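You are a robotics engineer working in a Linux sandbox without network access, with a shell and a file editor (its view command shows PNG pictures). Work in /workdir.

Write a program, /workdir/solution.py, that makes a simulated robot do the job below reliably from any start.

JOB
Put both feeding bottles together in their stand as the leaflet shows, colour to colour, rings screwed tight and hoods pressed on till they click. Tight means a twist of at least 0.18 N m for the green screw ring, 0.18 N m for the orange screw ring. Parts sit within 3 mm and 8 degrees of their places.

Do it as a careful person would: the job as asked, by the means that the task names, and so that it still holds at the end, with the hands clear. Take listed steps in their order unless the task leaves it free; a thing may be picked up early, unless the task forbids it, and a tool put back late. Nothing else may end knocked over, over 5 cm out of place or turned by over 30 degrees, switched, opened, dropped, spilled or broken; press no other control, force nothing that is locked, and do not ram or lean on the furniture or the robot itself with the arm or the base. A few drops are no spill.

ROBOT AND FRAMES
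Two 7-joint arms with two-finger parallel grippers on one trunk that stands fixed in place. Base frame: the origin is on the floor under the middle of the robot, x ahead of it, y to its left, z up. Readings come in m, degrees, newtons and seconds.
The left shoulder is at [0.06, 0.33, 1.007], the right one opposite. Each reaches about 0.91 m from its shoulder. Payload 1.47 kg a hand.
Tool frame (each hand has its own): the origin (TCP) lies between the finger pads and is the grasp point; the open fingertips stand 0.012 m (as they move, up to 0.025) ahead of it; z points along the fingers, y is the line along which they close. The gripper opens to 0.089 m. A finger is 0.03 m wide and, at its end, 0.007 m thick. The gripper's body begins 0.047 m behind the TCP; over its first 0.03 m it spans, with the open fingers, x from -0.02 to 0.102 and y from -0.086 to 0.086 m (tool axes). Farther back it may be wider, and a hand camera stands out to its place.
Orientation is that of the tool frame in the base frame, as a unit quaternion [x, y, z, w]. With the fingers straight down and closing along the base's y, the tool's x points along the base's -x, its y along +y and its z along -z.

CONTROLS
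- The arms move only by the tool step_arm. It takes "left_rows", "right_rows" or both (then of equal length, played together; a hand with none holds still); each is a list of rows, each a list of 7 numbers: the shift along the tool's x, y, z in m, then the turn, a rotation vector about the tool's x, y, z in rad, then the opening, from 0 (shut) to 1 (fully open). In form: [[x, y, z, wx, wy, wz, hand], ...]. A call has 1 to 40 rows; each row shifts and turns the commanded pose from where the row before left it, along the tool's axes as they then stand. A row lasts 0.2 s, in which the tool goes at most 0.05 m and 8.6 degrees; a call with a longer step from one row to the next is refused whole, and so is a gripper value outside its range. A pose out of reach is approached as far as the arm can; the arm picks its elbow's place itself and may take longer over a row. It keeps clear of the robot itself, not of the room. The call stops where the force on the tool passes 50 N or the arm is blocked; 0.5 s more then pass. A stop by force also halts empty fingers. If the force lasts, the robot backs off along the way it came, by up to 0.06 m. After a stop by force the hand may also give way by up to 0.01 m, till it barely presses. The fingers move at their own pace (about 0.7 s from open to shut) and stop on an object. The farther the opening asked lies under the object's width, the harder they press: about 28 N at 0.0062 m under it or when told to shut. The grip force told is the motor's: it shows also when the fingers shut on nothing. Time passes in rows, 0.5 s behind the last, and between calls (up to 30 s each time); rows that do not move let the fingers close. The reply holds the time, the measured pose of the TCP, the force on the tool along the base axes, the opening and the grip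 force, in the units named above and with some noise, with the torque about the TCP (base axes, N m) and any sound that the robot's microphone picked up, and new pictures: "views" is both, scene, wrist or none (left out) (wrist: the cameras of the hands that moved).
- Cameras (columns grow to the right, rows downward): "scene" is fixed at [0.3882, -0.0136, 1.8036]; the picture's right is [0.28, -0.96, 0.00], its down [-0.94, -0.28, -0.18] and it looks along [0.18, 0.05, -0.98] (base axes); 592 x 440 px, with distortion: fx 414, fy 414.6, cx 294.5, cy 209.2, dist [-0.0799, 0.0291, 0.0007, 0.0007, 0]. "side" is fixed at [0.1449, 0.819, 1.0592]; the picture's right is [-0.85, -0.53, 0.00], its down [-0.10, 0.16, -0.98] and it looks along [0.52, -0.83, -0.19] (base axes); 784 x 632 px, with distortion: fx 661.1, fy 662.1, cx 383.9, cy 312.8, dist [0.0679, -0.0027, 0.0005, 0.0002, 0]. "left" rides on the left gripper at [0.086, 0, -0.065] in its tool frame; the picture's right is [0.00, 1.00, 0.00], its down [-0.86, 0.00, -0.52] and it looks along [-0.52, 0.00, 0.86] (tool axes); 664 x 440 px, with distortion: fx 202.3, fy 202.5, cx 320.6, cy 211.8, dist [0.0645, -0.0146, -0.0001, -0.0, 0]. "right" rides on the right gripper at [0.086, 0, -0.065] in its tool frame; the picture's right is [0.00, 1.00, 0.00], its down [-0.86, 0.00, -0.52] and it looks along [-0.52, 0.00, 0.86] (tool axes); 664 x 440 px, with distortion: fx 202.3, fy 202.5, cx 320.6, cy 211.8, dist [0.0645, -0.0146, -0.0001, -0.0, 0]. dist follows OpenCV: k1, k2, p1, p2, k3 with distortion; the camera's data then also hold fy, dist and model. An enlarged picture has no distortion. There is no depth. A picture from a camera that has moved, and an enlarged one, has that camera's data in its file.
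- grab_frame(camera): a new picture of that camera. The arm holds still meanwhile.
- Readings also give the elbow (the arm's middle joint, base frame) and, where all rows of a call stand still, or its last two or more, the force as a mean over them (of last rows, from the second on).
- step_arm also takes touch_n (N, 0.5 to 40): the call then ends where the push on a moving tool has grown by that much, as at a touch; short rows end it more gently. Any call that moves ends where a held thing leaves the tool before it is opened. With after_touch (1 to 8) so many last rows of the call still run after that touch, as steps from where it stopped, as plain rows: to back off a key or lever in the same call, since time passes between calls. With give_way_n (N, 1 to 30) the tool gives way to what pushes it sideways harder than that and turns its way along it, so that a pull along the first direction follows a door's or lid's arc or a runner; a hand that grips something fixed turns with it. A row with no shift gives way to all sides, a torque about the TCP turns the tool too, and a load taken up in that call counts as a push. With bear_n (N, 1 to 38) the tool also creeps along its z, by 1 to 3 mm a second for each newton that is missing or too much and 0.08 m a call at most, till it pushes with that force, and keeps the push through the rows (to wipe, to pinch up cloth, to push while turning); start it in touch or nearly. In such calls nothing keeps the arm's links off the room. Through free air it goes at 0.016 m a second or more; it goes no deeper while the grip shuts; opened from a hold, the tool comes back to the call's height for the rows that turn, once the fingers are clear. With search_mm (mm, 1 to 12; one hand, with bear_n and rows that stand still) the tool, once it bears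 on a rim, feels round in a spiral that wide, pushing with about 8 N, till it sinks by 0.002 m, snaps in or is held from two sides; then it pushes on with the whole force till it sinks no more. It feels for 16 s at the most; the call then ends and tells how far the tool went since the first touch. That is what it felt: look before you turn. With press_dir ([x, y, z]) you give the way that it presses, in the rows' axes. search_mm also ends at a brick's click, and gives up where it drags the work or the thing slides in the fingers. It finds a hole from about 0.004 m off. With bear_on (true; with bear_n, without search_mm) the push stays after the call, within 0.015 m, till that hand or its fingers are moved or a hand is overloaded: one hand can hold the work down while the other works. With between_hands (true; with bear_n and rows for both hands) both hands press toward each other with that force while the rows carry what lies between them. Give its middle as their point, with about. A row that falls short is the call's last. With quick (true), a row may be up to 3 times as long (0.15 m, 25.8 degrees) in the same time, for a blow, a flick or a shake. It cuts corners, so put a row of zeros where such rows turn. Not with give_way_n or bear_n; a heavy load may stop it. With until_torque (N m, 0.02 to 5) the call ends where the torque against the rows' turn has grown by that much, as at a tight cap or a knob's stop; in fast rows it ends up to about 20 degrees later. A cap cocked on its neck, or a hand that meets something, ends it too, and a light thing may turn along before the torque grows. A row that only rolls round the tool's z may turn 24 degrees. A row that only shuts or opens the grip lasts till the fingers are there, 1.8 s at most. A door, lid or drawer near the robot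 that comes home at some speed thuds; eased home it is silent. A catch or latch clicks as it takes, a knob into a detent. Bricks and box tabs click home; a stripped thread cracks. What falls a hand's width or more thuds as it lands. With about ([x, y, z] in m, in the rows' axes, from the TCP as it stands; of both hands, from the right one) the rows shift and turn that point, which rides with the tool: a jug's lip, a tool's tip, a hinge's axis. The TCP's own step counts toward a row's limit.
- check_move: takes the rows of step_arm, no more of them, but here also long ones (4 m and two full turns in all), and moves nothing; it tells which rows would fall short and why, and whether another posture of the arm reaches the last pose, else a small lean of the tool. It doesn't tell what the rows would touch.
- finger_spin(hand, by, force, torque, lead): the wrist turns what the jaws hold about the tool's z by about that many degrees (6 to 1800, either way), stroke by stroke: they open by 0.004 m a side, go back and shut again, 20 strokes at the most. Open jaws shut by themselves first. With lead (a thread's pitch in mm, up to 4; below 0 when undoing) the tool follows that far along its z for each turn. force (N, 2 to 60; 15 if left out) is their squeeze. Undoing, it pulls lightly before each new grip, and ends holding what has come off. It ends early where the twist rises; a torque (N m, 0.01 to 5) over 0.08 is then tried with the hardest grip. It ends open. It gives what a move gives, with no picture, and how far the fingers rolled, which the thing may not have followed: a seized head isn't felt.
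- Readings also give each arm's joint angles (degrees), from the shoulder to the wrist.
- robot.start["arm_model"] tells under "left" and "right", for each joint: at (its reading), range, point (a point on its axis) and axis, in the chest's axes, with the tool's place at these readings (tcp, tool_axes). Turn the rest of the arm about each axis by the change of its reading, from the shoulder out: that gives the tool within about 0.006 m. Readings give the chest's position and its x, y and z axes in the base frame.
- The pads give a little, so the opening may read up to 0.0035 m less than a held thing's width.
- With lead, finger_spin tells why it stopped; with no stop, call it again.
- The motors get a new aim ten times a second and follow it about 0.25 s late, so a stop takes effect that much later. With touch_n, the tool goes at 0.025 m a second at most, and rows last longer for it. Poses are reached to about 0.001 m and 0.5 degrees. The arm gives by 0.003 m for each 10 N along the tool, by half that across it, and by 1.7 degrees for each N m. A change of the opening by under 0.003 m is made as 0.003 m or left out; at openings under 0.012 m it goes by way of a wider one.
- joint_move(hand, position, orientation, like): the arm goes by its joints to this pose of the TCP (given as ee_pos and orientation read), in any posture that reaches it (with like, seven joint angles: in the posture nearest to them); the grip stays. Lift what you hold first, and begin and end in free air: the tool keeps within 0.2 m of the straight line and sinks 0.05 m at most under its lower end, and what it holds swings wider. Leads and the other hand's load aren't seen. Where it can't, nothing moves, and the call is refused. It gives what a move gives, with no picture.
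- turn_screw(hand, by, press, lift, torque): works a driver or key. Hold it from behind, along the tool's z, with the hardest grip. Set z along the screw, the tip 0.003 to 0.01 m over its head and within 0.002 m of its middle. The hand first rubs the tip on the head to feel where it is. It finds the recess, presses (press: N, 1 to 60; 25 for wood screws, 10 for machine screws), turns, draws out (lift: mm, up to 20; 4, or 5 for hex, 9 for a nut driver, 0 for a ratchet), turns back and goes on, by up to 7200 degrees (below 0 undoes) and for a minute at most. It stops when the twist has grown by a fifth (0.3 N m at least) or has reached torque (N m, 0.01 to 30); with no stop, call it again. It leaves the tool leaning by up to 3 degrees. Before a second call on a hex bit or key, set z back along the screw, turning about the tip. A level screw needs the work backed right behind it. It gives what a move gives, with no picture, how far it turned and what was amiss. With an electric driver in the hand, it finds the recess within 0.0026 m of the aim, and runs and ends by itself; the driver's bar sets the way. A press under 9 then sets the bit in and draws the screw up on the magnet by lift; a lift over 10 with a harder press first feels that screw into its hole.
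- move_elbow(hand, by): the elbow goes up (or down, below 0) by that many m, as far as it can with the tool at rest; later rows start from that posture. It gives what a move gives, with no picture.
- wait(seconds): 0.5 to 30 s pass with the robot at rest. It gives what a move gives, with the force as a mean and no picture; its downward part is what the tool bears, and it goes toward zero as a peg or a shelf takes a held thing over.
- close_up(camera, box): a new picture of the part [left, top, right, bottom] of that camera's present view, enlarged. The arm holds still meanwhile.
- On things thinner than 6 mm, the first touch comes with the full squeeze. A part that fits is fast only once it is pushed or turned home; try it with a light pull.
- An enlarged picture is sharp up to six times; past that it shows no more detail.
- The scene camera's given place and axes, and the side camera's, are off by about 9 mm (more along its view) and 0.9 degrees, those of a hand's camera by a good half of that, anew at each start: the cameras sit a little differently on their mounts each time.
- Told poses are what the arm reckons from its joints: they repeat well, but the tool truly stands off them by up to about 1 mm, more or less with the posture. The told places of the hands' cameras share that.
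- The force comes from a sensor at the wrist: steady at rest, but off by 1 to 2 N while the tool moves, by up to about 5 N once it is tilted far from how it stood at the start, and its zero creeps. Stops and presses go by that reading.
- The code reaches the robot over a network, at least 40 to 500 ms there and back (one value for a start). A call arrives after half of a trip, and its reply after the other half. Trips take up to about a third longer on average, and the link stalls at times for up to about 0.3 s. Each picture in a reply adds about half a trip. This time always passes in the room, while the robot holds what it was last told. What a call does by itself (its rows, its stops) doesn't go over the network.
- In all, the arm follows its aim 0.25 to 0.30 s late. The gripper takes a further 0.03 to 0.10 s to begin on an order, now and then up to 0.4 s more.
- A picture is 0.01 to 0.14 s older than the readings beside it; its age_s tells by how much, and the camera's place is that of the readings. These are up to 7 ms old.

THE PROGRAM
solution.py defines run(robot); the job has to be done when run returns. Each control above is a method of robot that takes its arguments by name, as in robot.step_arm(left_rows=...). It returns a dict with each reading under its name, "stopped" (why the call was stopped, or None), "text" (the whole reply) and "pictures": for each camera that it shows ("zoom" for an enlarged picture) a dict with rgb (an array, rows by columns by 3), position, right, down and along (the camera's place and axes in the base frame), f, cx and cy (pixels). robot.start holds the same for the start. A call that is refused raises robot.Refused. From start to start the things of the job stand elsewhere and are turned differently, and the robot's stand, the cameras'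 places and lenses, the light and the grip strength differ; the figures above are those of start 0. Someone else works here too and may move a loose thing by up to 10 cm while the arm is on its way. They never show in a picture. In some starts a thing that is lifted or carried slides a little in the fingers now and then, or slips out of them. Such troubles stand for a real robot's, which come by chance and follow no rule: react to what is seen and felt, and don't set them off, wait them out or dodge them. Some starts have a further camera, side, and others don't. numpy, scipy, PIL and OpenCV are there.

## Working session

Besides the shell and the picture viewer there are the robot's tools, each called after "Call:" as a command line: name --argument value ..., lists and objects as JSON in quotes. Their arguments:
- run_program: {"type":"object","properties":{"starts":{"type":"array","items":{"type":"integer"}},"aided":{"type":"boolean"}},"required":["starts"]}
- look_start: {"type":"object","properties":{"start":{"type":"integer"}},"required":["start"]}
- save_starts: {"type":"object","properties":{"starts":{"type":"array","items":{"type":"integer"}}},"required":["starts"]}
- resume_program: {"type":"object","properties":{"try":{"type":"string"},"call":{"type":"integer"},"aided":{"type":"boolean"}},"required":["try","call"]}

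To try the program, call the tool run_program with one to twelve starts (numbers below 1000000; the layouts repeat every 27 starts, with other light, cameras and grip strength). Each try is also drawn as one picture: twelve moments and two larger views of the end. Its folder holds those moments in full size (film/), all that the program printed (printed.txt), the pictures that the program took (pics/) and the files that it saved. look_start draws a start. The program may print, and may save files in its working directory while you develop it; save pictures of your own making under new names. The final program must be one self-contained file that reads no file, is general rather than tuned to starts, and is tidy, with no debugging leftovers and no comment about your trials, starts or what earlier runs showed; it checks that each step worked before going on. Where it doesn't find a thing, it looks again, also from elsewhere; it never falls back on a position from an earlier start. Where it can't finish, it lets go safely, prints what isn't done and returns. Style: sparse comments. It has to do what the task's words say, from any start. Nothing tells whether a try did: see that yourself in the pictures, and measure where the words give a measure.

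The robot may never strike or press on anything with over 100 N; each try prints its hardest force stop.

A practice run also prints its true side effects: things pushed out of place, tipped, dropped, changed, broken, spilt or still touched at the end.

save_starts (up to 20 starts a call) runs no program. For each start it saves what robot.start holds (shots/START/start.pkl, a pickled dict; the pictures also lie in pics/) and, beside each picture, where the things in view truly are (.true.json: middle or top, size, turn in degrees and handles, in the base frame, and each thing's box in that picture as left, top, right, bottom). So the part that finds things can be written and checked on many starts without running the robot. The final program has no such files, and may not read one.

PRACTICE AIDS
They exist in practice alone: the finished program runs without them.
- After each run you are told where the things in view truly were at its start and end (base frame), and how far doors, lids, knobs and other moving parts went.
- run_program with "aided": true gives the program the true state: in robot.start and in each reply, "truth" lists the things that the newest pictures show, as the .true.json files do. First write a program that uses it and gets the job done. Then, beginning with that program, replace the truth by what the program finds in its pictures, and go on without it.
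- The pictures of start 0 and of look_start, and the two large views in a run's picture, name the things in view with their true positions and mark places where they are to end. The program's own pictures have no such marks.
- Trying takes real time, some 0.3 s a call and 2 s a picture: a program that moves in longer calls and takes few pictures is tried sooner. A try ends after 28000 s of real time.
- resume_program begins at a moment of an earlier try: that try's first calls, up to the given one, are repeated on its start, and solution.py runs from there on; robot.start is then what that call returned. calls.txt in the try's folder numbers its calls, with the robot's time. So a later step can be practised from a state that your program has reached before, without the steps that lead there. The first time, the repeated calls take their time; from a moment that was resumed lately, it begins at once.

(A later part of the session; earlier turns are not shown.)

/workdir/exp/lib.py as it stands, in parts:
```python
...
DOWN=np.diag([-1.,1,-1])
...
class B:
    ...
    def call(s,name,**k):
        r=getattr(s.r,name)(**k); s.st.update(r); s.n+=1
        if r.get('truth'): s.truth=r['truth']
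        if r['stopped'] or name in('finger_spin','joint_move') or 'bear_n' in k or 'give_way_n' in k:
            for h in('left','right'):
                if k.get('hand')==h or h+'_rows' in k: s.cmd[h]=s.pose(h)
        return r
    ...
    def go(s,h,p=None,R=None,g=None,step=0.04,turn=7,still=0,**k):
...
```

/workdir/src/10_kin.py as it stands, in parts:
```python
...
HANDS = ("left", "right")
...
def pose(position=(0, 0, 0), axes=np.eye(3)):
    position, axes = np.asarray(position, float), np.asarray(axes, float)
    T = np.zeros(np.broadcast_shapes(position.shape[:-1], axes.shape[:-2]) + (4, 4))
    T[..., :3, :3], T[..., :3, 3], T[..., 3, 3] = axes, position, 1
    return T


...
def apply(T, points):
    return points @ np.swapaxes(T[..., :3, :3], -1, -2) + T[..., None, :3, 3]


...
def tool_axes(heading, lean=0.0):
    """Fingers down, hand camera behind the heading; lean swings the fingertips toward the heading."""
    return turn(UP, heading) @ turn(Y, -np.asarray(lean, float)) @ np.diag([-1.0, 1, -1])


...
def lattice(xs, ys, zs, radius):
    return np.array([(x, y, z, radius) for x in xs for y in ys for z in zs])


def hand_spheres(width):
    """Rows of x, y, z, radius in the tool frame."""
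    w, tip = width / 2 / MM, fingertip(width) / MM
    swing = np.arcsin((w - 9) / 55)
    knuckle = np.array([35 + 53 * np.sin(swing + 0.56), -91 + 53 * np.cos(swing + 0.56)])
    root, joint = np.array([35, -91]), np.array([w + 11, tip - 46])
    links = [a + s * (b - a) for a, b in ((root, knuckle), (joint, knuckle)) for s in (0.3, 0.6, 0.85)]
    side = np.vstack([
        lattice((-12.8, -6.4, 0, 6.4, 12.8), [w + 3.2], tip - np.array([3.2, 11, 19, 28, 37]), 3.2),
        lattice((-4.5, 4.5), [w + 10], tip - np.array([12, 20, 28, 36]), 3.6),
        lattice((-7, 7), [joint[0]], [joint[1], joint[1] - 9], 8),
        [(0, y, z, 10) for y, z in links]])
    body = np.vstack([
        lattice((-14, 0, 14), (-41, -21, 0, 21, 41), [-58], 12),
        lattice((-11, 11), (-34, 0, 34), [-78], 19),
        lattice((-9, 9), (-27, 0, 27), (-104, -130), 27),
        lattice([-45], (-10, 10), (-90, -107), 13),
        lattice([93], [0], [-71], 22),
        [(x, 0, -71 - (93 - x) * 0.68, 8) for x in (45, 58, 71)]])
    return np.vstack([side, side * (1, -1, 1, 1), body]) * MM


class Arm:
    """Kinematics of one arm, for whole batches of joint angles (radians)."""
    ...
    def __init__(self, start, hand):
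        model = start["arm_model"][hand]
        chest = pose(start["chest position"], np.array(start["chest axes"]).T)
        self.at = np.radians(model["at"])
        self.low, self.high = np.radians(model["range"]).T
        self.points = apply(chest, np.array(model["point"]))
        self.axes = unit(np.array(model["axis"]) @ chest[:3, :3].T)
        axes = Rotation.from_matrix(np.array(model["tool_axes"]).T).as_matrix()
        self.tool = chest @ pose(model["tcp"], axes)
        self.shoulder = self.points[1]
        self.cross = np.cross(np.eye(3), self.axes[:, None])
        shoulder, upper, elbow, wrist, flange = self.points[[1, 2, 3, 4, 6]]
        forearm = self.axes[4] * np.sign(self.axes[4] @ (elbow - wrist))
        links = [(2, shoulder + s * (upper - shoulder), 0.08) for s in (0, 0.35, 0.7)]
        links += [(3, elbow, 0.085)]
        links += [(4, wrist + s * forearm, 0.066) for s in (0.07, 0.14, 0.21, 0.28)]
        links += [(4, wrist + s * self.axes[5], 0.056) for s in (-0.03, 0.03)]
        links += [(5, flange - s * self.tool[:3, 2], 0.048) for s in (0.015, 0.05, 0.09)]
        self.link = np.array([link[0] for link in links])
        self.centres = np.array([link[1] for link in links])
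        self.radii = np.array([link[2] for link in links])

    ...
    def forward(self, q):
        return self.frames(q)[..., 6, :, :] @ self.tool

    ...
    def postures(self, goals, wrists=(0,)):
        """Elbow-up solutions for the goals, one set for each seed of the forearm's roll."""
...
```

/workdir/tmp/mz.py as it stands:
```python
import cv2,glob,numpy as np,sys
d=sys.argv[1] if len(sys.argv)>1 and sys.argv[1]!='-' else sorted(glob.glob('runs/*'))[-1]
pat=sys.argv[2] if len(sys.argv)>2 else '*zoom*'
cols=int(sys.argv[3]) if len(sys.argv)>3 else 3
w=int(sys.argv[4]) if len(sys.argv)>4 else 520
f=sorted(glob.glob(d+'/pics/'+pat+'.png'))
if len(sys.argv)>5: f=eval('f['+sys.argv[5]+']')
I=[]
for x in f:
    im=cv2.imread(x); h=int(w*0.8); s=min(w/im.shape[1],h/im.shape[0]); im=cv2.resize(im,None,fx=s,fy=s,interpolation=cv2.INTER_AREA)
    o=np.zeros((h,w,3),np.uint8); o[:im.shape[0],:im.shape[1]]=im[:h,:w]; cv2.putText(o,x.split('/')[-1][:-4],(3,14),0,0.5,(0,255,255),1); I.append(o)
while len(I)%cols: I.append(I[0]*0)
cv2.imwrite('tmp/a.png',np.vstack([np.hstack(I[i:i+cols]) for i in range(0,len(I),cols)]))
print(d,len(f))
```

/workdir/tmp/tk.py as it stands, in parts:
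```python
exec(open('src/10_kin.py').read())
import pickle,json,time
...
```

```bash
cd /workdir; grep -h " err " runs/007_start9/printed.txt | cut -c1-150 | head -44; grep -v "^   \(green\|orange\|teat\|vent\|bottle\|drip\|cone\|pulp\|press bowl\)" tmp/truth.txt | grep -v "^---" | cut -c1-120 | head -20
```

```text
1 right t 50.6 at [ 0.5004 -0.2491  1.0501] err [0.4 0.9 0.1] 0.00 F [-0.2, -0.1, 0.1] Tz -0.01 op 0.0624 0.0  [] q [12, -6, -2, 110, 0, 76, -169]
2 left t 52.9 at [0.5166 0.1652 0.9299] err [-0.4  0.2 -0.1] 0.28 F [0.4, -0.2, -0.3] Tz 0.02 op 0.0445 0.0  [] q [61, 7, -43, 117, 6, 58, -164]
4 left t 55.6 at [0.4136 0.156  0.8359] err [-0.2  0.8  0.3] 0.18 F [0.4, -0.1, -0.3] Tz 0.0 op 0.0445 0.1  [] q [60, 6, -40, 133, 20, 54, -144]
6 left t 57.6 at [0.3994 0.1481 0.7775] err [-0.1  1.1 -0.4] 0.17 F [0.3, -0.3, 0.0] Tz -0.01 op 0.0445 0.1  [] q [62, 15, -39, 137, 31, 46, -152]
8 left t 59.9 at [0.3993 0.1481 0.7777] err [-0.2  1.1 -0.2] 0.17 F [0.5, -0.3, 0.0] Tz -0.01 op 0.0204 27.6  [] q [62, 15, -39, 137, 31, 46, -152]
9 left t 61.5 at [0.3988 0.1477 0.9783] err [-0.7  0.7  0.4] 0.17 F [0.5, -0.2, -0.3] Tz -0.01 op 0.0204 28.4  [] q [65, -12, -41, 124, 6, 74, -127]
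11 left t 66.2 at [0.5865 0.0593 0.9782] err [0.1 0.8 0.2] 0.18 F [0.7, -0.1, -0.6] Tz -0.04 op 0.0204 28.3  [] q [77, 12, -54, 139, 167, 59, -164]
14 left t 71.2 at [0.5861 0.0594 0.8932] err [-0.3  0.9 10.2] 0.17 F [1.0, 0.0, -0.5] Tz -0.08 op 0.0204 28.1 stopped in row 19 (left hand): the force
16 left t 73.1 at [0.5863 0.0594 0.8936] err [0.2 0.  0.4] 0.08 F [1.0, -0.2, -0.3] Tz -0.05 op 0.0491 0.0  [] q [72, 31, -47, 139, 175, 74, -157]
17 left t 74.2 at [0.586  0.0604 0.953 ] err [-0.1  1.  -0.2] 0.29 F [1.2, -0.2, -0.2] Tz -0.08 op 0.0491 0.0  [] q [76, 18, -53, 140, 169, 63, -161]
19 left t 80.2 at [0.451  0.1003 1.0009] err [1.  0.3 0.9] 0.19 F [0.5, -0.1, -0.2] Tz 0.01 op 0.0491 0.1  [] q [94, -9, -60, 116, -8, 69, -163]
20 left t 82.0 at [ 0.4274 -0.0062  0.8601] err [ 0.4 -0.2  0.1] 0.22 F [0.2, -0.1, -0.3] Tz 0.02 op 0.0532 0.1  [] q [92, 21, -53, 119, 22, 51, -173]
21 left t 83.6 at [ 0.4267 -0.007   0.7697] err [-0.3 -1.   0.7] 0.22 F [0.4, -0.1, 0.0] Tz 0.01 op 0.0532 0.0  [] q [71, 27, -29, 121, 21, 37, -173]
22 left t 85.6 at [ 0.4269 -0.0067  0.7693] err [-0.1 -0.7  0.3] 0.22 F [0.2, 0.1, 0.1] Tz 0.0 op 0.0264 5.4  [] q [71, 27, -29, 122, 21, 37, -173]
24 left t 88.2 at [ 0.4263 -0.0072  0.9397] err [-0.7 -1.2 -0.3] 0.22 F [0.3, 0.0, -0.2] Tz 0.01 op 0.0264 5.0  [] q [70, 8, -29, 113, 4, 60, -161]
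25 left t 90.6 at [0.5961 0.0499 0.9273] err [-0.9 -1.1 -0.7] 0.51 F [0.1, -0.1, -0.2] Tz 0.01 op 0.0264 4.6  [] q [35, 28, -9, 86, 5, 66, -175]
27 left t 92.5 at [0.597  0.0499 0.9117] err [ 0.  -1.1 18.7] 0.55 F [0.5, 0.1, -0.5] Tz 0.01 op 0.0264 4.8 stopped in row 5 (left hand): the force on
28 left t 95.2 at [0.5971 0.0511 0.9117] err [0.1 1.2 0. ] 0.00 F [0.4, 0.0, -0.2] Tz 0.0 op 0.0528 0.0  [] q [34, 29, -9, 87, 5, 64, -175]
29 left t 96.4 at [0.5971 0.0523 0.9683] err [0.1 1.3 0.3] 0.00 F [0.6, 0.0, -0.6] Tz 0.0 op 0.0528 0.1  [] q [33, 27, -8, 81, 4, 72, -175]
31 left t 99.1 at [0.5275 0.1984 0.9406] err [0.5 1.4 0.6] 0.38 F [0.0, 0.0, -0.3] Tz 0.01 op 0.076 0.0  [] q [-49, 11, 68, 116, -12, 60, -175]
32 left t 101.7 at [0.5276 0.1992 0.7655] err [0.6 2.2 0.5] 0.38 F [0.3, 0.0, -0.2] Tz 0.01 op 0.076 0.0  [] q [-31, 32, 47, 123, -37, 40, -158]
33 left t 103.7 at [0.5274 0.1994 0.7667] err [0.4 2.4 1.7] 0.38 F [0.4, 0.4, 0.5] Tz 0.0 op 0.0549 21.7  [] q [-31, 32, 47, 123, -37, 40, -158]
35 left t 105.6 at [0.5271 0.199  0.9606] err [0.1 2.  0.6] 0.41 F [0.3, -0.1, -1.1] Tz 0.01 op 0.0549 21.8  [] q [-54, 11, 74, 114, -12, 64, -175]
36 left t 107.4 at [0.597  0.0532 0.9581] err [0.  2.2 0.1] 0.38 F [0.0, -0.1, -0.2] Tz 0.01 op 0.0549 21.9  [] q [-11, 39, 56, 81, -32, 77, -154]
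38 left t 111.5 at [0.5978 0.0524 0.8883] err [ 0.8  1.4 15.3] 0.38 F [0.4, 0.1, 0.4] Tz 0.01 op 0.0549 21.9 stopped in row 16 (left hand): the force 
   leaflet [0.865, 0.078, 0.873] [0.42, 0.193, 0.265] -90.0 0 [0.74, 1.005] {}
   leaflet [0.797, -0.012, 0.873] [0.42, 0.193, 0.265] -89.0 0 [0.74, 1.005] {}
   leaflet [0.806, -0.021, 0.873] [0.42, 0.193, 0.265] -91.0 0 [0.74, 1.005] {}
   leaflet [0.794, 0.095, 0.873] [0.42, 0.193, 0.265] -90.0 0 [0.74, 1.005] {}
   leaflet [0.763, -0.037, 0.873] [0.42, 0.193, 0.265] -94.0 0 [0.74, 1.005] {}
   leaflet [0.839, -0.035, 0.873] [0.42, 0.193, 0.265] -87.0 0 [0.74, 1.005] {}
```

```bash
cd /workdir; python - <<'E'
import json,glob,collections
D=collections.defaultdict(list)
for f in glob.glob('shots/*/pics/*.true.json'):
    for t in json.load(open(f))['things']: D[t['name']].append(t['centre']+t['foot_top_z'])
import numpy as np
for k,v in D.items(): v=np.array(v); print(k,len(v),v.min(0),v.max(0))
import pickle
print([s for s in range(27) if 'side' in pickle.load(open(f'shots/{s}/start.pkl','rb'))['pictures']])
E
python - <<'E'
import cv2,numpy as np
I=[cv2.resize(cv2.imread(f'/workdir/shots/{s}/pics/000_side.png'),(588,474),interpolation=cv2.INTER_AREA) for s in (0,3) ]
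cv2.imwrite('/workdir/tmp/a.png',np.hstack(I))
E
```

```text
bottle stand 108 [ 0.524 -0.179  0.757  0.74   0.774] [0.754 0.166 0.757 0.74  0.774]
green feeding bottle 108 [ 0.429 -0.37   0.799  0.74   0.858] [0.725 0.124 0.799 0.74  0.858]
vent tube 216 [ 0.38  -0.244  0.753  0.715  0.783] [0.854 0.435 0.759 0.734 0.792]
teat 216 [ 0.379 -0.408  0.761  0.74   0.782] [0.788 0.388 0.761 0.74  0.782]
orange feeding bottle 108 [ 0.367 -0.372  0.799  0.74   0.858] [ 0.74  -0.037  0.799  0.74   0.858]
green screw ring 108 [ 0.379 -0.185  0.75   0.74   0.761] [0.893 0.329 0.75  0.74  0.761]
green hood 108 [ 0.366 -0.43   0.765  0.74   0.79 ] [0.761 0.018 0.765 0.74  0.79 ]
orange screw ring 108 [ 0.374 -0.366  0.75   0.74   0.761] [0.696 0.111 0.75  0.74  0.761]
orange hood 108 [ 0.365 -0.057  0.765  0.74   0.79 ] [0.641 0.363 0.765 0.74  0.79 ]
cone sieve 96 [ 0.415 -0.52   0.774  0.74   0.808] [ 0.565 -0.37   0.774  0.74   0.808]
drip rack 84 [0.568 0.034 0.774 0.74  0.809] [0.74  0.362 0.774 0.74  0.809]
press bowl 52 [ 0.579 -0.5    0.773  0.74   0.806] [ 0.729 -0.35   0.773  0.74   0.806]
pulp cup 20 [ 0.465 -0.63   0.769  0.74   0.798] [ 0.515 -0.48   0.769  0.74   0.798]
leaflet 24 [ 0.763 -0.037  0.873  0.74   1.005] [0.865 0.095 0.873 0.74  1.005]
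[0, 1, 2, 3, 4, 5, 6, 7, 8, 9, 10, 11, 12, 13, 14, 15, 16, 17, 18, 19, 20, 21, 22, 23, 24, 25, 26]
```

View /workdir/tmp/a.png

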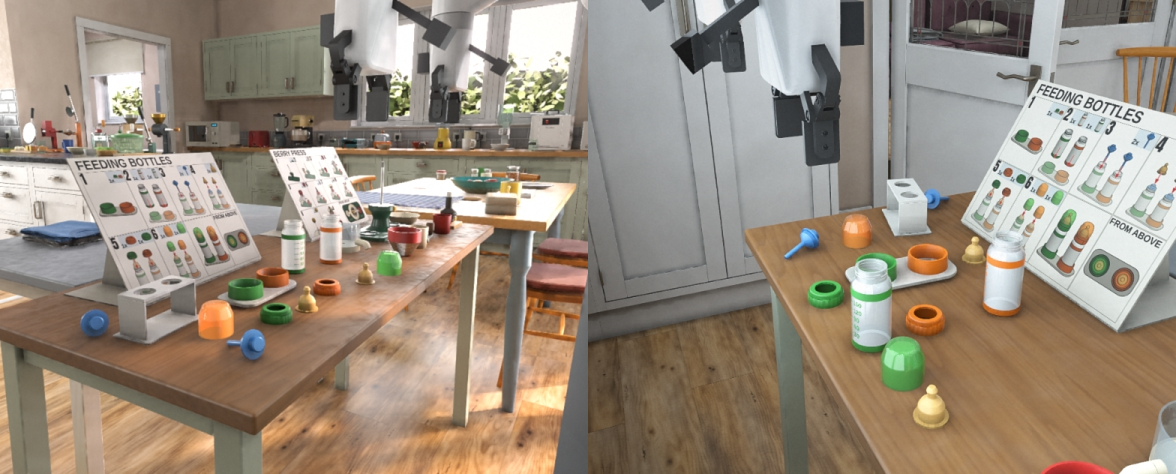

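```bash
cd /workdir; python - <<'E'
s=open('src/10_kin.py').read()
s=s.replace('''    knuckle = np.array([35 + 53 * np.sin(swing + 0.56), -91 + 53 * np.cos(swing + 0.56)])''','''    knuckle = np.array([35 + 56 * np.sin(swing + 0.56), -91 + 56 * np.cos(swing + 0.56)])''')
s=s.replace('''        lattice([-45], (-10, 10), (-90, -107), 13),
        lattice([93], [0], [-71], 22),
        [(x, 0, -71 - (93 - x) * 0.68, 8) for x in (45, 58, 71)]])''','''        lattice([-47], (-10, 10), (-90, -107), 13),
        lattice([89], [0], [-73], 22),
        [(45, 0, -111, 9), (58, 0, -102, 9), (71, 0, -92, 9)]])''')
s=s.replace('''        links += [(4, wrist + s * self.axes[5], 0.056) for s in (-0.03, 0.03)]
        links += [(5, flange - s * self.tool[:3, 2], 0.048) for s in (0.015, 0.05, 0.09)]''','''        links += [(4, wrist + s * self.axes[5], 0.06) for s in (-0.045, 0, 0.045)]
        links += [(4, wrist + 0.07 * forearm + s * self.axes[5], 0.06) for s in (-0.04, 0.04)]
        links += [(5, flange - s * self.tool[:3, 2], 0.05) for s in (0.015, 0.055, 0.1)]''')
open('src/10_kin.py','w').write(s)
E
cat > exp/e9.py <<'E'
import sys
def run(robot):
    b=B(robot)
    def cu(h,box): 
        r=b.call('close_up',camera=h,box=box); return r
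    H=(('left',1),('right',-1))
    log=[]
    def shot(h,box,tag):
        r=cu(h,box); p=dict(r['pictures']['zoom']); p.pop('rgb')
        log.append(dict(tag=tag,hand=h,n=b.n,pic=p,pos=r[h+'_ee_pos'],quat=r[h+'_orientation'],opening=r[h+'_opening'],q=r[h+'_joint angles'],other=(r[('left' if h=='right' else 'right')+'_joint angles']),rgb=r['pictures']['zoom']['rgb']))
    for h,s in H:
        b.go(h,[0.45,0.22*s,1.06],DOWN,1.0,still=2)
    for h,s in H:
        shot(h,[190,240,450,412],'fingers')
        b.go(h,g=0.4,still=5)
        shot(h,[190,240,450,412],'fingers')
        b.go(h,g=1.0,still=5)
    for h,s in H:
        shot(h,[100,0,540,292],'survey')
        shot(h,[0,0,664,440],'wide')
        b.go(h,[0.65,0.38*s,1.08],DOWN,still=2)
        shot(h,[100,0,540,292],'survey')
        b.go(h,[0.65,0.09*s,1.08],DOWN,still=2)
        shot(h,[100,0,540,292],'survey')
        b.go(h,[0.45,0.3*s,1.08],DOWN)
    pickle.dump((log,{k:v for k,v in robot.start.items() if k!='pictures'}),open('survey.pkl','wb'))
E
cat exp/lib.py exp/e9.py > solution.py
```

```text
(no output)
```

Call:
run_program --starts '[27]' --aided true

```text
start 27: the program crashed; ended at 3 s after 3 calls; force stops 0; side effects: none; picture: runs/015_start27/film.png
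truly, at the start (base frame, m): bottle stand middle [0.697, 0.043, 0.757], turned -90.0 degrees; green feeding bottle middle [0.725, -0.13, 0.799], turned -113.0 degrees; vent tube middle [0.818, 0.337, 0.754], turned -113.0 degrees; teat middle [0.573, 0.071, 0.761], turned 170.0 degrees; orange feeding bottle middle [0.692, -0.252, 0.799], turned -37.0 degrees; vent tube middle [0.56, 0.277, 0.754], turned -111.0 degrees; teat middle [0.551, -0.14, 0.761], turned -24.0 degrees; green screw ring middle [0.593, 0.142, 0.75], turned 9.0 degrees; green hood middle [0.536, -0.239, 0.765], turned -180.0 degrees; orange screw ring middle [0.589, -0.037, 0.75], turned 135.0 degrees; orange hood middle [0.641, 0.241, 0.765], turned -7.0 degrees; cone sieve middle [0.565, -0.42, 0.774], turned -90.0 degrees; drip rack middle [0.736, 0.269, 0.774], turned -86.0 degrees
truly, at the end (base frame, m): bottle stand middle [0.697, 0.043, 0.757], turned -90.0 degrees; green feeding bottle middle [0.725, -0.13, 0.799], turned -113.0 degrees; vent tube middle [0.818, 0.337, 0.754], turned -113.0 degrees; teat middle [0.573, 0.071, 0.761], turned 170.0 degrees; orange feeding bottle middle [0.692, -0.252, 0.799], turned -37.0 degrees; vent tube middle [0.56, 0.277, 0.754], turned -111.0 degrees; teat middle [0.551, -0.14, 0.761], turned -24.0 degrees; green screw ring middle [0.593, 0.142, 0.75], turned 9.0 degrees; green hood middle [0.536, -0.239, 0.765], turned -180.0 degrees; orange screw ring middle [0.589, -0.037, 0.75], turned 135.0 degrees; orange hood middle [0.641, 0.241, 0.765], turned -7.0 degrees; cone sieve middle [0.565, -0.42, 0.774], turned -90.0 degrees; drip rack middle [0.736, 0.269, 0.774], turned -86.0 degrees; press bowl middle [0.729, -0.4, 0.773], turned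 -12.0 degrees; pulp cup middle [0.565, -0.53, 0.769], turned -90.0 degrees
1 left t 1.5 at [0.4498 0.2207 1.0603] err [-0.2  0.7  0.3] 0.00 F [0.0, 0.2, 0.2] Tz 0.01 op 0.0888 0.1  [] q [75, -24, -49, 116, -18, 81, -148]
2 right t 2.9 at [ 0.4497 -0.2199  1.0599] err [-0.3  0.1 -0.1] 0.16 F [0.1, 0.2, 0.1] Tz 0.0 op 0.0888 0.1  [] q [78, -25, -50, 116, -19, 81, -147]
Traceback (most recent call last):
  File "solution.py", line 82, in run
    shot(h,[190,240,450,412],'fingers')
    ~~~~^^^^^^^^^^^^^^^^^^^^^^^^^^^^^^^
  File "solution.py", line 78, in shot
    log.append(dict(tag=tag,hand=h,n=b.n,pic=p,pos=r[h+'_ee_pos'],quat=r[h+'_orientation'],opening=r[h+'_opening'],q=r[h+'_joint angles'],other=(r[('left' if h=='right' else 'right')+'_joint angles']),rgb=r['pictures']['zoom']['rgb']))
                                                   ~^^^^^^^^^^^^^
KeyError: 'left_ee_pos'
```

```bash
cd /workdir; python - <<'E'
s=open('exp/e9.py').read()
s=s.replace("r=cu(h,box); p=dict","k=cu(h,box); print(list(k)); r=b.st; p=dict")
open('exp/e9.py','w').write(s)
E
cat exp/lib.py exp/e9.py > solution.py
```

```text
(no output)
```

Call:
run_program --starts '[27]' --aided true

```text
start 27: the program ran to its end; ended at 29 s after 24 calls; force stops 0; side effects: none; picture: runs/016_start27/film.png
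truly, at the start (base frame, m): bottle stand middle [0.697, 0.043, 0.757], turned -90.0 degrees; green feeding bottle middle [0.725, -0.13, 0.799], turned -113.0 degrees; vent tube middle [0.818, 0.337, 0.754], turned -113.0 degrees; teat middle [0.573, 0.071, 0.761], turned 170.0 degrees; orange feeding bottle middle [0.692, -0.252, 0.799], turned -37.0 degrees; vent tube middle [0.56, 0.277, 0.754], turned -111.0 degrees; teat middle [0.551, -0.14, 0.761], turned -24.0 degrees; green screw ring middle [0.593, 0.142, 0.75], turned 9.0 degrees; green hood middle [0.536, -0.239, 0.765], turned -180.0 degrees; orange screw ring middle [0.589, -0.037, 0.75], turned 135.0 degrees; orange hood middle [0.641, 0.241, 0.765], turned -7.0 degrees; cone sieve middle [0.565, -0.42, 0.774], turned -90.0 degrees; drip rack middle [0.736, 0.269, 0.774], turned -86.0 degrees
truly, at the end (base frame, m): bottle stand middle [0.697, 0.043, 0.757], turned -90.0 degrees; green feeding bottle middle [0.725, -0.13, 0.799], turned -113.0 degrees; vent tube middle [0.818, 0.337, 0.754], turned -113.0 degrees; teat middle [0.573, 0.071, 0.761], turned 170.0 degrees; orange feeding bottle middle [0.692, -0.252, 0.799], turned -37.0 degrees; vent tube middle [0.56, 0.277, 0.754], turned -111.0 degrees; teat middle [0.551, -0.14, 0.761], turned -24.0 degrees; green screw ring middle [0.593, 0.142, 0.75], turned 9.0 degrees; green hood middle [0.536, -0.239, 0.765], turned -180.0 degrees; orange screw ring middle [0.589, -0.037, 0.75], turned 135.0 degrees; orange hood middle [0.641, 0.241, 0.765], turned -7.0 degrees; cone sieve middle [0.565, -0.42, 0.774], turned -90.0 degrees; pulp cup middle [0.565, -0.53, 0.769], turned -90.0 degrees; press bowl middle [0.729, -0.4, 0.773], turned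 -12.0 degrees; drip rack middle [0.736, 0.269, 0.774], turned -86.0 degrees
0.1] 0.00 F [-0.1, -0.1, 0.3] Tz 0.01 op 0.0888 0.1  [] q [75, -24, -49, 116, -18, 81, -148]
['stopped', 'text', '2.61 times; it has an f, cx and cy of its own', 'truth', 'pictures']
8 right t 9.8 at [ 0.4502 -0.2198  1.06  ] err [0.2 0.2 0. ] 0.16 F [0.1, 0.1, 0.0] Tz -0.01 op 0.036 0.2  [] q [78, -25, -50, 116, -19, 81, -147]
['stopped', 'text', '2.61 times; it has an f, cx and cy of its own', 'truth', 'pictures']
10 right t 12.1 at [ 0.4502 -0.2198  1.06  ] err [0.2 0.2 0. ] 0.16 F [0.1, 0.2, -0.1] Tz 0.0 op 0.0888 0.0  [] q [78, -25, -50, 116, -19, 81, -147]
['stopped', 'text', '1.57 times; it has an f, cx and cy of its own', 'truth', 'pictures']
['stopped', 'text', '1.04 times; it has an f, cx and cy of its own', 'truth', 'pictures']
13 left t 15.2 at [0.6509 0.3805 1.0798] err [ 0.9  0.5 -0.2] 0.26 F [0.2, 0.2, 0.1] Tz 0.0 op 0.0888 0.0  [] q [141, -37, -120, 62, -31, 96, -169]
['stopped', 'text', '1.57 times; it has an f, cx and cy of its own', 'truth', 'pictures']
15 left t 17.9 at [0.6499 0.1116 1.0796] err [-0.1 21.6 -0.4] 0.11 F [0.0, 0.3, 0.3] Tz 0.0 op 0.0888 0.0  ['left hand out of reach, approached as far as the arm can: row 8 (row 8: joint 1 at its end (1 is at the shoulder); short by 0.022 m and 0.0 degrees)'] q [176, -57, -94, 39, -65, 113, -141]
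['stopped', 'text', '1.57 times; it has an f, cx and cy of its own', 'truth', 'pictures']
17 left t 20.2 at [0.4487 0.3212 1.0788] err [-1.3 21.2 -1.2] 0.28 F [0.3, 0.3, 0.1] Tz -0.01 op 0.0888 0.2  [] q [103, -66, -53, 111, -52, 111, -131]
['stopped', 'text', '1.57 times; it has an f, cx and cy of its own', 'truth', 'pictures']
['stopped', 'text', '1.04 times; it has an f, cx and cy of its own', 'truth', 'pictures']
20 right t 22.8 at [ 0.6503 -0.3806  1.0801] err [ 0.3 -0.6  0.1] 0.26 F [0.1, 0.3, 0.4] Tz 0.0 op 0.0888 0.0  [] q [139, -39, -116, 62, -34, 97, -168]
['stopped', 'text', '1.57 times; it has an f, cx and cy of its own', 'truth', 'pictures']
22 right t 25.4 at [ 0.6492 -0.1117  1.079 ] err [ -0.8 -21.7  -1. ] 0.32 F [0.2, 0.3, 0.4] Tz 0.0 op 0.0888 0.0  ['right hand out of reach, approached as far as the arm can: row 8 (row 8: joint 1 at its end (1 is at the shoulder); short by 0.022 m and 0.0 degrees)'] q [175, -57, -94, 40, -65, 112, -141]
['stopped', 'text', '1.57 times; it has an f, cx and cy of its own', 'truth', 'pictures']
24 right t 28.6 at [ 0.4499 -0.3204  1.0789] err [ -0.1 -20.4  -1.1] 0.36 F [0.1, 0.4, 0.5] Tz 0.0 op 0.0888 0.0  [] q [103, -65, -53, 111, -52, 111, -131]
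```

```bash
cd /workdir; ls runs/016_start27; python tmp/mz.py - '*zoom*' 4 480
```

```text
calls.txt
film
film.png
pics
printed.txt
solution.py
survey.pkl
runs/016_start27 12
```

View /workdir/tmp/a.png

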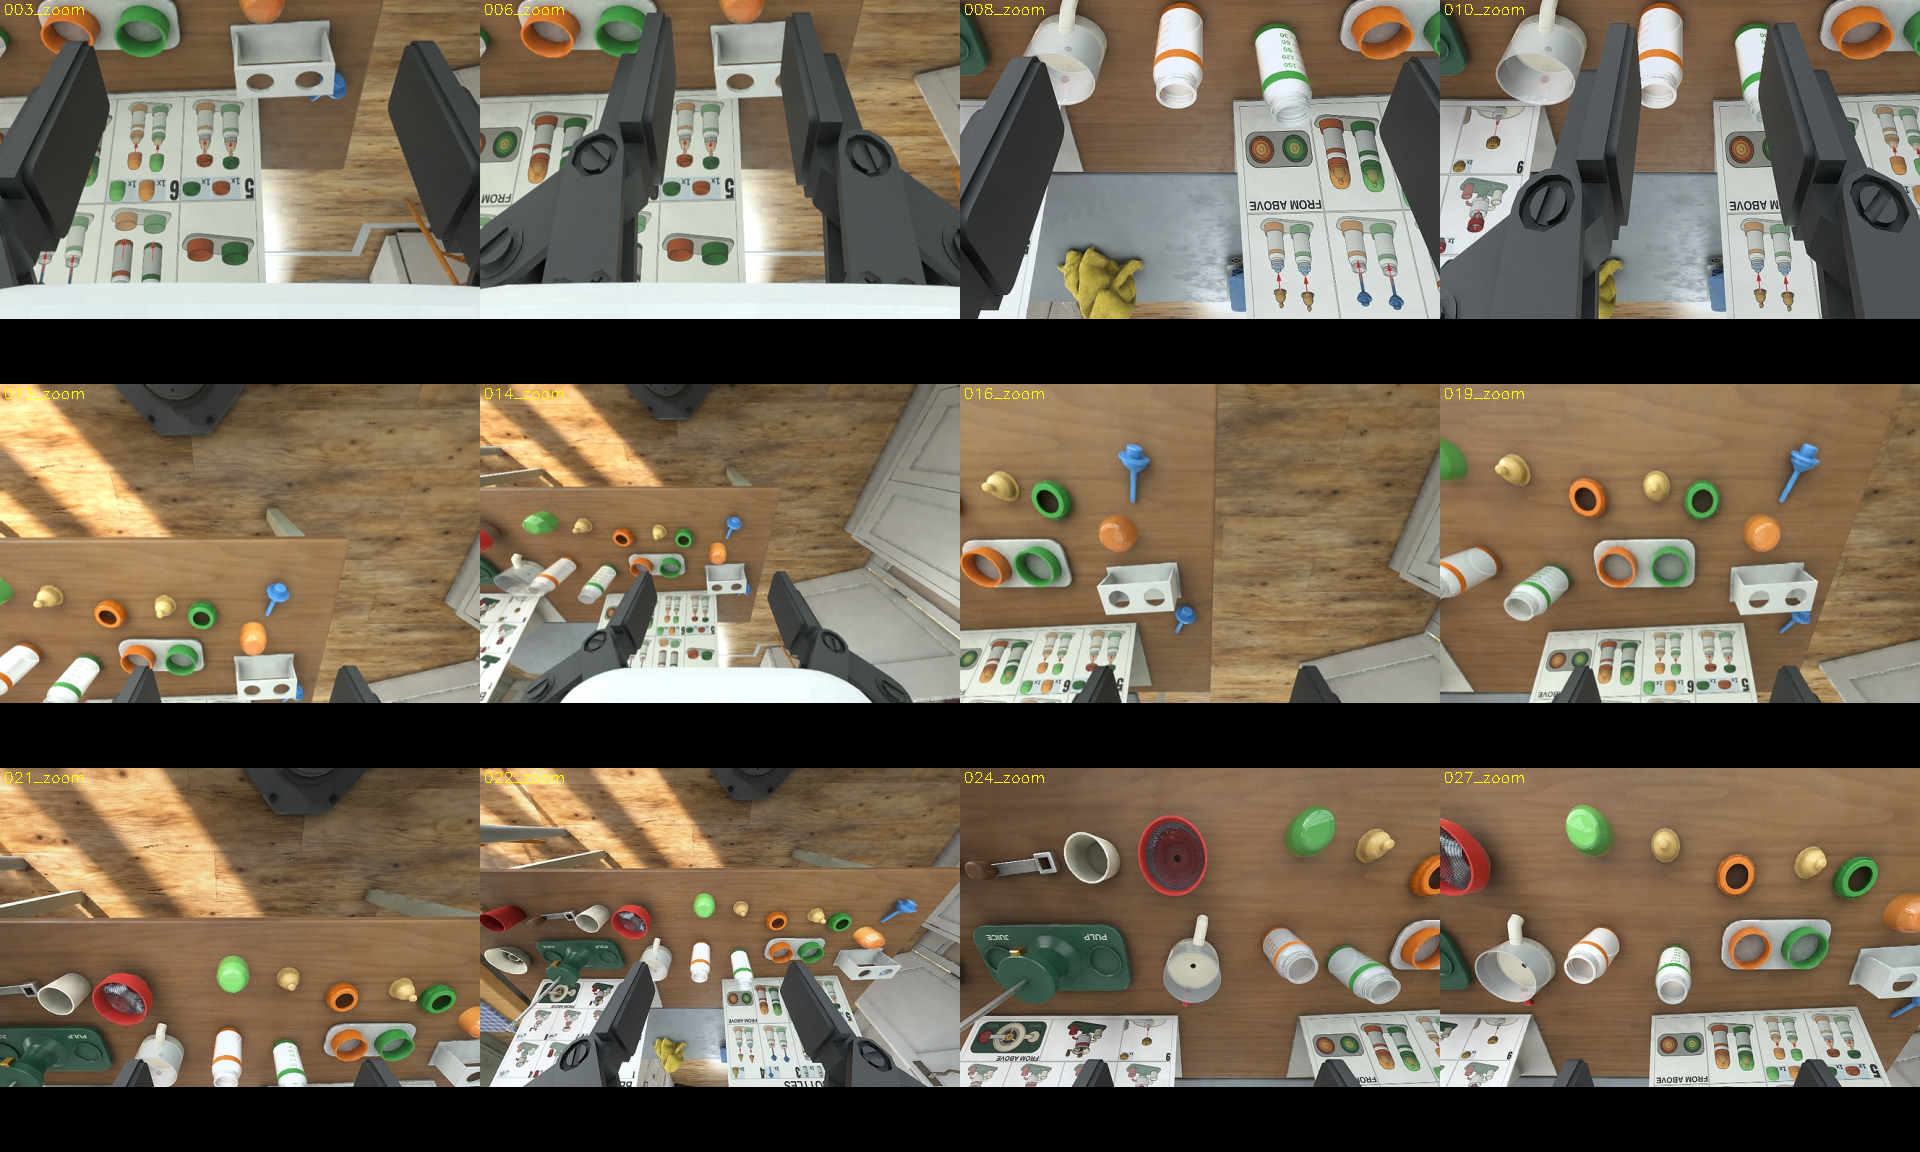

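```bash
cd /workdir; cat > tmp/t1.py <<'E'
exec(open('src/10_kin.py').read())
import pickle
np.set_printoptions(precision=3,suppress=True,linewidth=200)
for s in (0,9,20):
    st=pickle.load(open(f'shots/{s}/start.pkl','rb'))
    for h,sg in (('left',1),('right',-1)):
        a=Arm(st,h); q=np.radians(st[h+'_joint angles'])
        if s==0: print(np.degrees(a.low),np.degrees(a.high),a.shoulder)
        for p,hd,ln in (((.47,.25,1.06),180,-15),((.70,.38,1.07),180,-15),((.68,.08,1.07),180,-15),((.47,.0,1.06),180,-15),((.33,.48,1.08),180,0)):
            T=pose(np.array(p)*(1,sg,1),tool_axes(hd,ln))[None]
            g,ok=a.postures(T); P=q+np.linspace(0,1,20)[:,None]*(g[0]-q); F=a.forward(P)
            S=hand_spheres(.0888); Z=apply(F,S[:,:3])[...,2]-S[:,3]
            print(s,h,ok,np.degrees(g[0]).round(),'minz %.3f'%Z.min(),'cam',apply(T[0],np.array([[.086,0,-.065]]))[0]); q=g[0]
E
python tmp/t1.py | head -16
```

```text
[-175. -116. -175.   -3. -175.  -95. -175.] [175. 118. 175. 181. 175. 178. 175.] [0.06  0.33  1.007]
0 left [ True] [ 12. -24.   1. 129.  -3.  60.  14.] minz 1.045 cam [0.536 0.25  1.145]
0 left [ True] [-5. 21.  0. 77.  1. 67. -5.] minz 1.045 cam [0.766 0.38  1.155]
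0 left [ True] [25. 29. -1. 65. -6. 72. 25.] minz 1.055 cam [0.746 0.08  1.155]
0 left [ True] [ 43.   0.  -0. 105. -11.  64.  47.] minz 1.045 cam [ 0.536 -0.     1.145]
0 left [ True] [-27. -33.  -1. 128.  -1.  85. -28.] minz 1.045 cam [0.416 0.48  1.145]
[-175. -116. -175.   -3. -175.  -95. -175.] [175. 118. 175. 181. 175. 178. 175.] [ 0.06  -0.33   1.007]
0 right [ True] [ 12. -24.   1. 129.  -3.  60.  14.] minz 1.045 cam [ 0.536 -0.25   1.145]
0 right [ True] [-5. 21.  0. 77.  1. 67. -5.] minz 1.045 cam [ 0.766 -0.38   1.155]
0 right [ True] [25. 29. -1. 65. -6. 72. 25.] minz 1.055 cam [ 0.746 -0.08   1.155]
0 right [ True] [ 43.   0.  -0. 105. -11.  64.  47.] minz 1.045 cam [ 0.536 -0.     1.145]
0 right [ True] [-27. -33.  -1. 128.  -1.  85. -28.] minz 1.045 cam [ 0.416 -0.48   1.145]
9 left [ True] [ 12. -24.   1. 129.  -3.  60.  14.] minz 1.045 cam [0.536 0.25  1.145]
9 left [ True] [-5. 21.  0. 77.  1. 67. -5.] minz 1.045 cam [0.766 0.38  1.155]
9 left [ True] [25. 29. -1. 65. -6. 72. 25.] minz 1.055 cam [0.746 0.08  1.155]
9 left [ True] [ 43.   0.  -0. 105. -11.  64.  47.] minz 1.045 cam [ 0.536 -0.     1.145]
```

```bash
cd /workdir; cat > exp/e9.py <<'E'
import pickle
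def run(robot):
    st=dict(robot.start); log=[]
    A={h:Arm(st,h) for h in HANDS}
    def jm(h,p,hd,ln):
        T=pose(np.array(p)*(1,1 if h=='left' else -1,1),tool_axes(hd,ln)); g,ok=A[h].postures(T[None])
        r=robot.joint_move(hand=h,position=T[:3,3].tolist(),orientation=Rotation.from_matrix(T[:3,:3]).as_quat().tolist(),like=np.degrees(g[0]).tolist()); st.update(r)
        e=np.abs(np.degrees(g[0])-r[h+'_joint angles']).max()
        if e>3 or r['stopped']: print(h,p,e,r['stopped'])
    def grip(h,g): st.update(getattr(robot,'step_arm')(**{h+'_rows':[[0]*6+[g]]*3}))
    def shot(h,box,tag):
        k=robot.close_up(camera=h,box=box); r=st; p=dict(k['pictures']['zoom'])
        log.append(dict(tag=tag,hand=h,pic=p,pos=r[h+'_ee_pos'],quat=r[h+'_orientation'],opening=r[h+'_opening'],q=r[h+'_joint angles'],other=(r[('left' if h=='right' else 'right')+'_joint angles']),truth=k.get('truth')))
    S=[100,0,540,292]
    for h in HANDS:
        jm(h,(.47,.25,1.06),180,-15)
        shot(h,[170,225,470,424],'fingers')
        grip(h,.3)
        shot(h,[170,225,470,424],'fingers')
        grip(h,1.0)
        shot(h,S,'survey')
        jm(h,(.70,.38,1.07),180,-15); shot(h,S,'survey')
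        jm(h,(.68,.08,1.07),180,-15); shot(h,S,'survey')
        jm(h,(.47,.0,1.06),180,-15); shot(h,S,'survey')
        jm(h,(.33,.48,1.08),180,0)
    pickle.dump((log,{k:v for k,v in robot.start.items() if k!='pictures'}),open('survey.pkl','wb'))
E
cat src/10_kin.py exp/e9.py > solution.py
```

```text
(no output)
```

Call:
run_program --starts '[28]' --aided true

```text
start 28: the program crashed; ended at 14 s after 11 calls; force stops 0; side effects: none; picture: runs/017_start28/film.png
truly, at the start (base frame, m): bottle stand middle [0.658, 0.137, 0.757], turned -94.0 degrees; green feeding bottle middle [0.675, -0.03, 0.799], turned 12.0 degrees; vent tube middle [0.763, 0.422, 0.753], turned 25.0 degrees; teat middle [0.539, 0.188, 0.761], turned 129.0 degrees; orange feeding bottle middle [0.687, -0.119, 0.799], turned -119.0 degrees; vent tube middle [0.664, 0.428, 0.754], turned -50.0 degrees; teat middle [0.468, 0.243, 0.761], turned -157.0 degrees; green screw ring middle [0.518, 0.103, 0.75], turned 109.0 degrees; green hood middle [0.561, -0.097, 0.765], turned -115.0 degrees; orange screw ring middle [0.499, 0.009, 0.75], turned 110.0 degrees; orange hood middle [0.506, 0.363, 0.765], turned -41.0 degrees; cone sieve middle [0.515, -0.37, 0.774], turned -90.0 degrees; press bowl middle [0.679, -0.35, 0.773], turned -12.0 degrees
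truly, at the end (base frame, m): bottle stand middle [0.658, 0.137, 0.757], turned -94.0 degrees; green feeding bottle middle [0.675, -0.03, 0.799], turned 12.0 degrees; vent tube middle [0.763, 0.422, 0.753], turned 25.0 degrees; teat middle [0.539, 0.188, 0.761], turned 129.0 degrees; orange feeding bottle middle [0.687, -0.119, 0.799], turned -119.0 degrees; vent tube middle [0.664, 0.428, 0.754], turned -50.0 degrees; teat middle [0.468, 0.243, 0.761], turned -157.0 degrees; green screw ring middle [0.518, 0.103, 0.75], turned 109.0 degrees; green hood middle [0.561, -0.097, 0.765], turned -115.0 degrees; orange screw ring middle [0.499, 0.009, 0.75], turned 110.0 degrees; orange hood middle [0.506, 0.363, 0.765], turned -41.0 degrees; leaflet middle [0.881, 0.078, 0.873], turned -91.0 degrees; cone sieve middle [0.515, -0.37, 0.774], turned -90.0 degrees; drip rack middle [0.715, 0.362, 0.774], turned -99.0 degrees; press bowl middle [0.679, -0.35, 0.773], turned -12.0 degrees
Traceback (most recent call last):
  File "solution.py", line 229, in run
    jm(h,(.47,.0,1.06),180,-15); shot(h,S,'survey')
    ~~^^^^^^^^^^^^^^^^^^^^^^^^^
  File "solution.py", line 212, in jm
    r=robot.joint_move(hand=h,position=T[:3,3].tolist(),orientation=Rotation.from_matrix(T[:3,:3]).as_quat().tolist(),like=np.degrees(g[0]).tolist()); st.update(r)
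Refused: it found no way there; nothing moved
```

```bash
cd /workdir; python tmp/mz.py - '*zoom*' 4 480
```

```text
runs/017_start28 5
```

View /workdir/tmp/a.png

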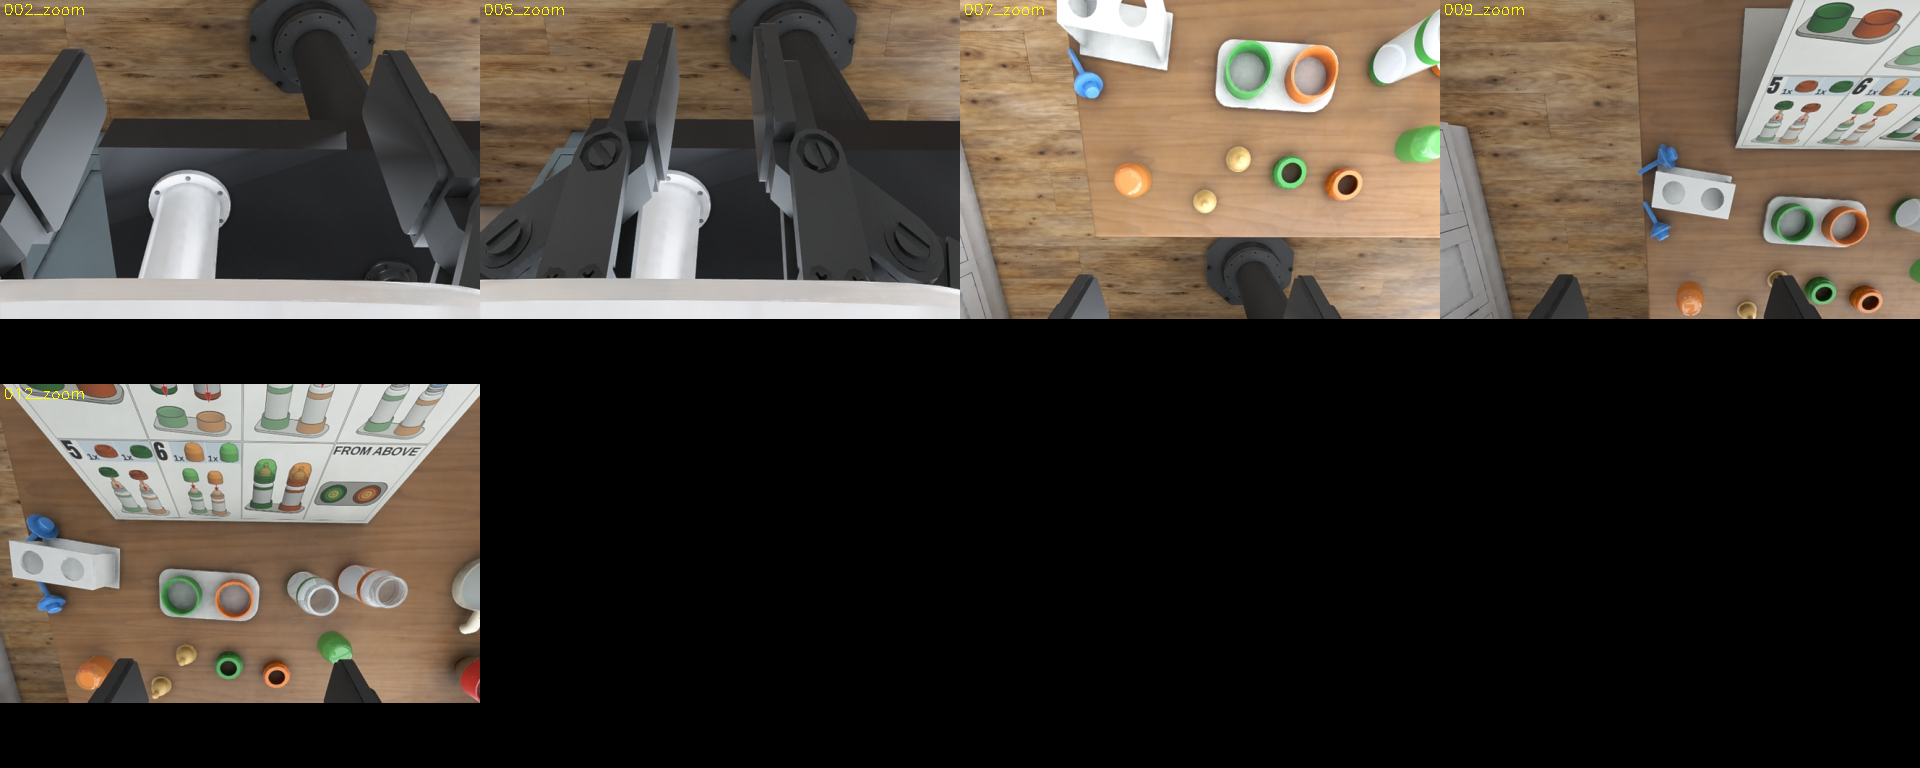

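```bash
cd /workdir; python - <<'E'
s=open('exp/e9.py').read()
s=s.replace("""    for h in HANDS:
        jm(h,(.47,.25,1.06),180,-15)
""","""    for h in HANDS: jm(h,(.36,.45,1.08),180,0)
    for h in HANDS:
        jm(h,(.68,.14,1.08),180,-45)
""").replace("""        shot(h,S,'survey')
        jm(h,(.70,.38,1.07),180,-15); shot(h,S,'survey')
        jm(h,(.68,.08,1.07),180,-15); shot(h,S,'survey')
        jm(h,(.47,.0,1.06),180,-15); shot(h,S,'survey')
        jm(h,(.33,.48,1.08),180,0)
""","""        for p in ((.68,.11,1.07),(.70,.38,1.07),(.47,.35,1.06),(.47,.08,1.06)):
            jm(h,p,180,-15); shot(h,S,'survey')
        jm(h,(.36,.45,1.08),180,0)
""")
open('exp/e9.py','w').write(s)
E
cat src/10_kin.py exp/e9.py > solution.py
```

```text
(no output)
```

Call:
run_program --starts '[28]' --aided true

```text
start 28: the program ran to its end; ended at 50 s after 30 calls; force stops 0; side effects: none; picture: runs/018_start28/film.png
truly, at the start (base frame, m): bottle stand middle [0.658, 0.137, 0.757], turned -94.0 degrees; green feeding bottle middle [0.675, -0.03, 0.799], turned 12.0 degrees; vent tube middle [0.763, 0.422, 0.753], turned 25.0 degrees; teat middle [0.539, 0.188, 0.761], turned 129.0 degrees; orange feeding bottle middle [0.687, -0.119, 0.799], turned -119.0 degrees; vent tube middle [0.664, 0.428, 0.754], turned -50.0 degrees; teat middle [0.468, 0.243, 0.761], turned -157.0 degrees; green screw ring middle [0.518, 0.103, 0.75], turned 109.0 degrees; green hood middle [0.561, -0.097, 0.765], turned -115.0 degrees; orange screw ring middle [0.499, 0.009, 0.75], turned 110.0 degrees; orange hood middle [0.506, 0.363, 0.765], turned -41.0 degrees; cone sieve middle [0.515, -0.37, 0.774], turned -90.0 degrees; press bowl middle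 [0.679, -0.35, 0.773], turned -12.0 degrees
truly, at the end (base frame, m): bottle stand middle [0.658, 0.137, 0.757], turned -94.0 degrees; green feeding bottle middle [0.675, -0.03, 0.799], turned 12.0 degrees; vent tube middle [0.763, 0.422, 0.753], turned 25.0 degrees; teat middle [0.539, 0.188, 0.761], turned 129.0 degrees; orange feeding bottle middle [0.687, -0.119, 0.799], turned -119.0 degrees; vent tube middle [0.664, 0.428, 0.754], turned -50.0 degrees; teat middle [0.468, 0.243, 0.761], turned -157.0 degrees; green screw ring middle [0.518, 0.103, 0.75], turned 109.0 degrees; green hood middle [0.561, -0.097, 0.765], turned -115.0 degrees; orange screw ring middle [0.499, 0.009, 0.75], turned 110.0 degrees; orange hood middle [0.506, 0.363, 0.765], turned -41.0 degrees; cone sieve middle [0.515, -0.37, 0.774], turned -90.0 degrees; pulp cup middle [0.515, -0.48, 0.769], turned -90.0 degrees; berry press crank middle [0.524, -0.602, 0.762], turned -84.0 degrees; juice cup middle [0.515, -0.72, 0.769], turned -90.0 degrees
left (0.68, 0.14, 1.08) 5.612912809969157 None
right (0.7, 0.38, 1.07) 3.406383066123026 None
```

```bash
cd /workdir; python tmp/mz.py - '*zoom*' 4 480
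```

```text
runs/018_start28 12
```

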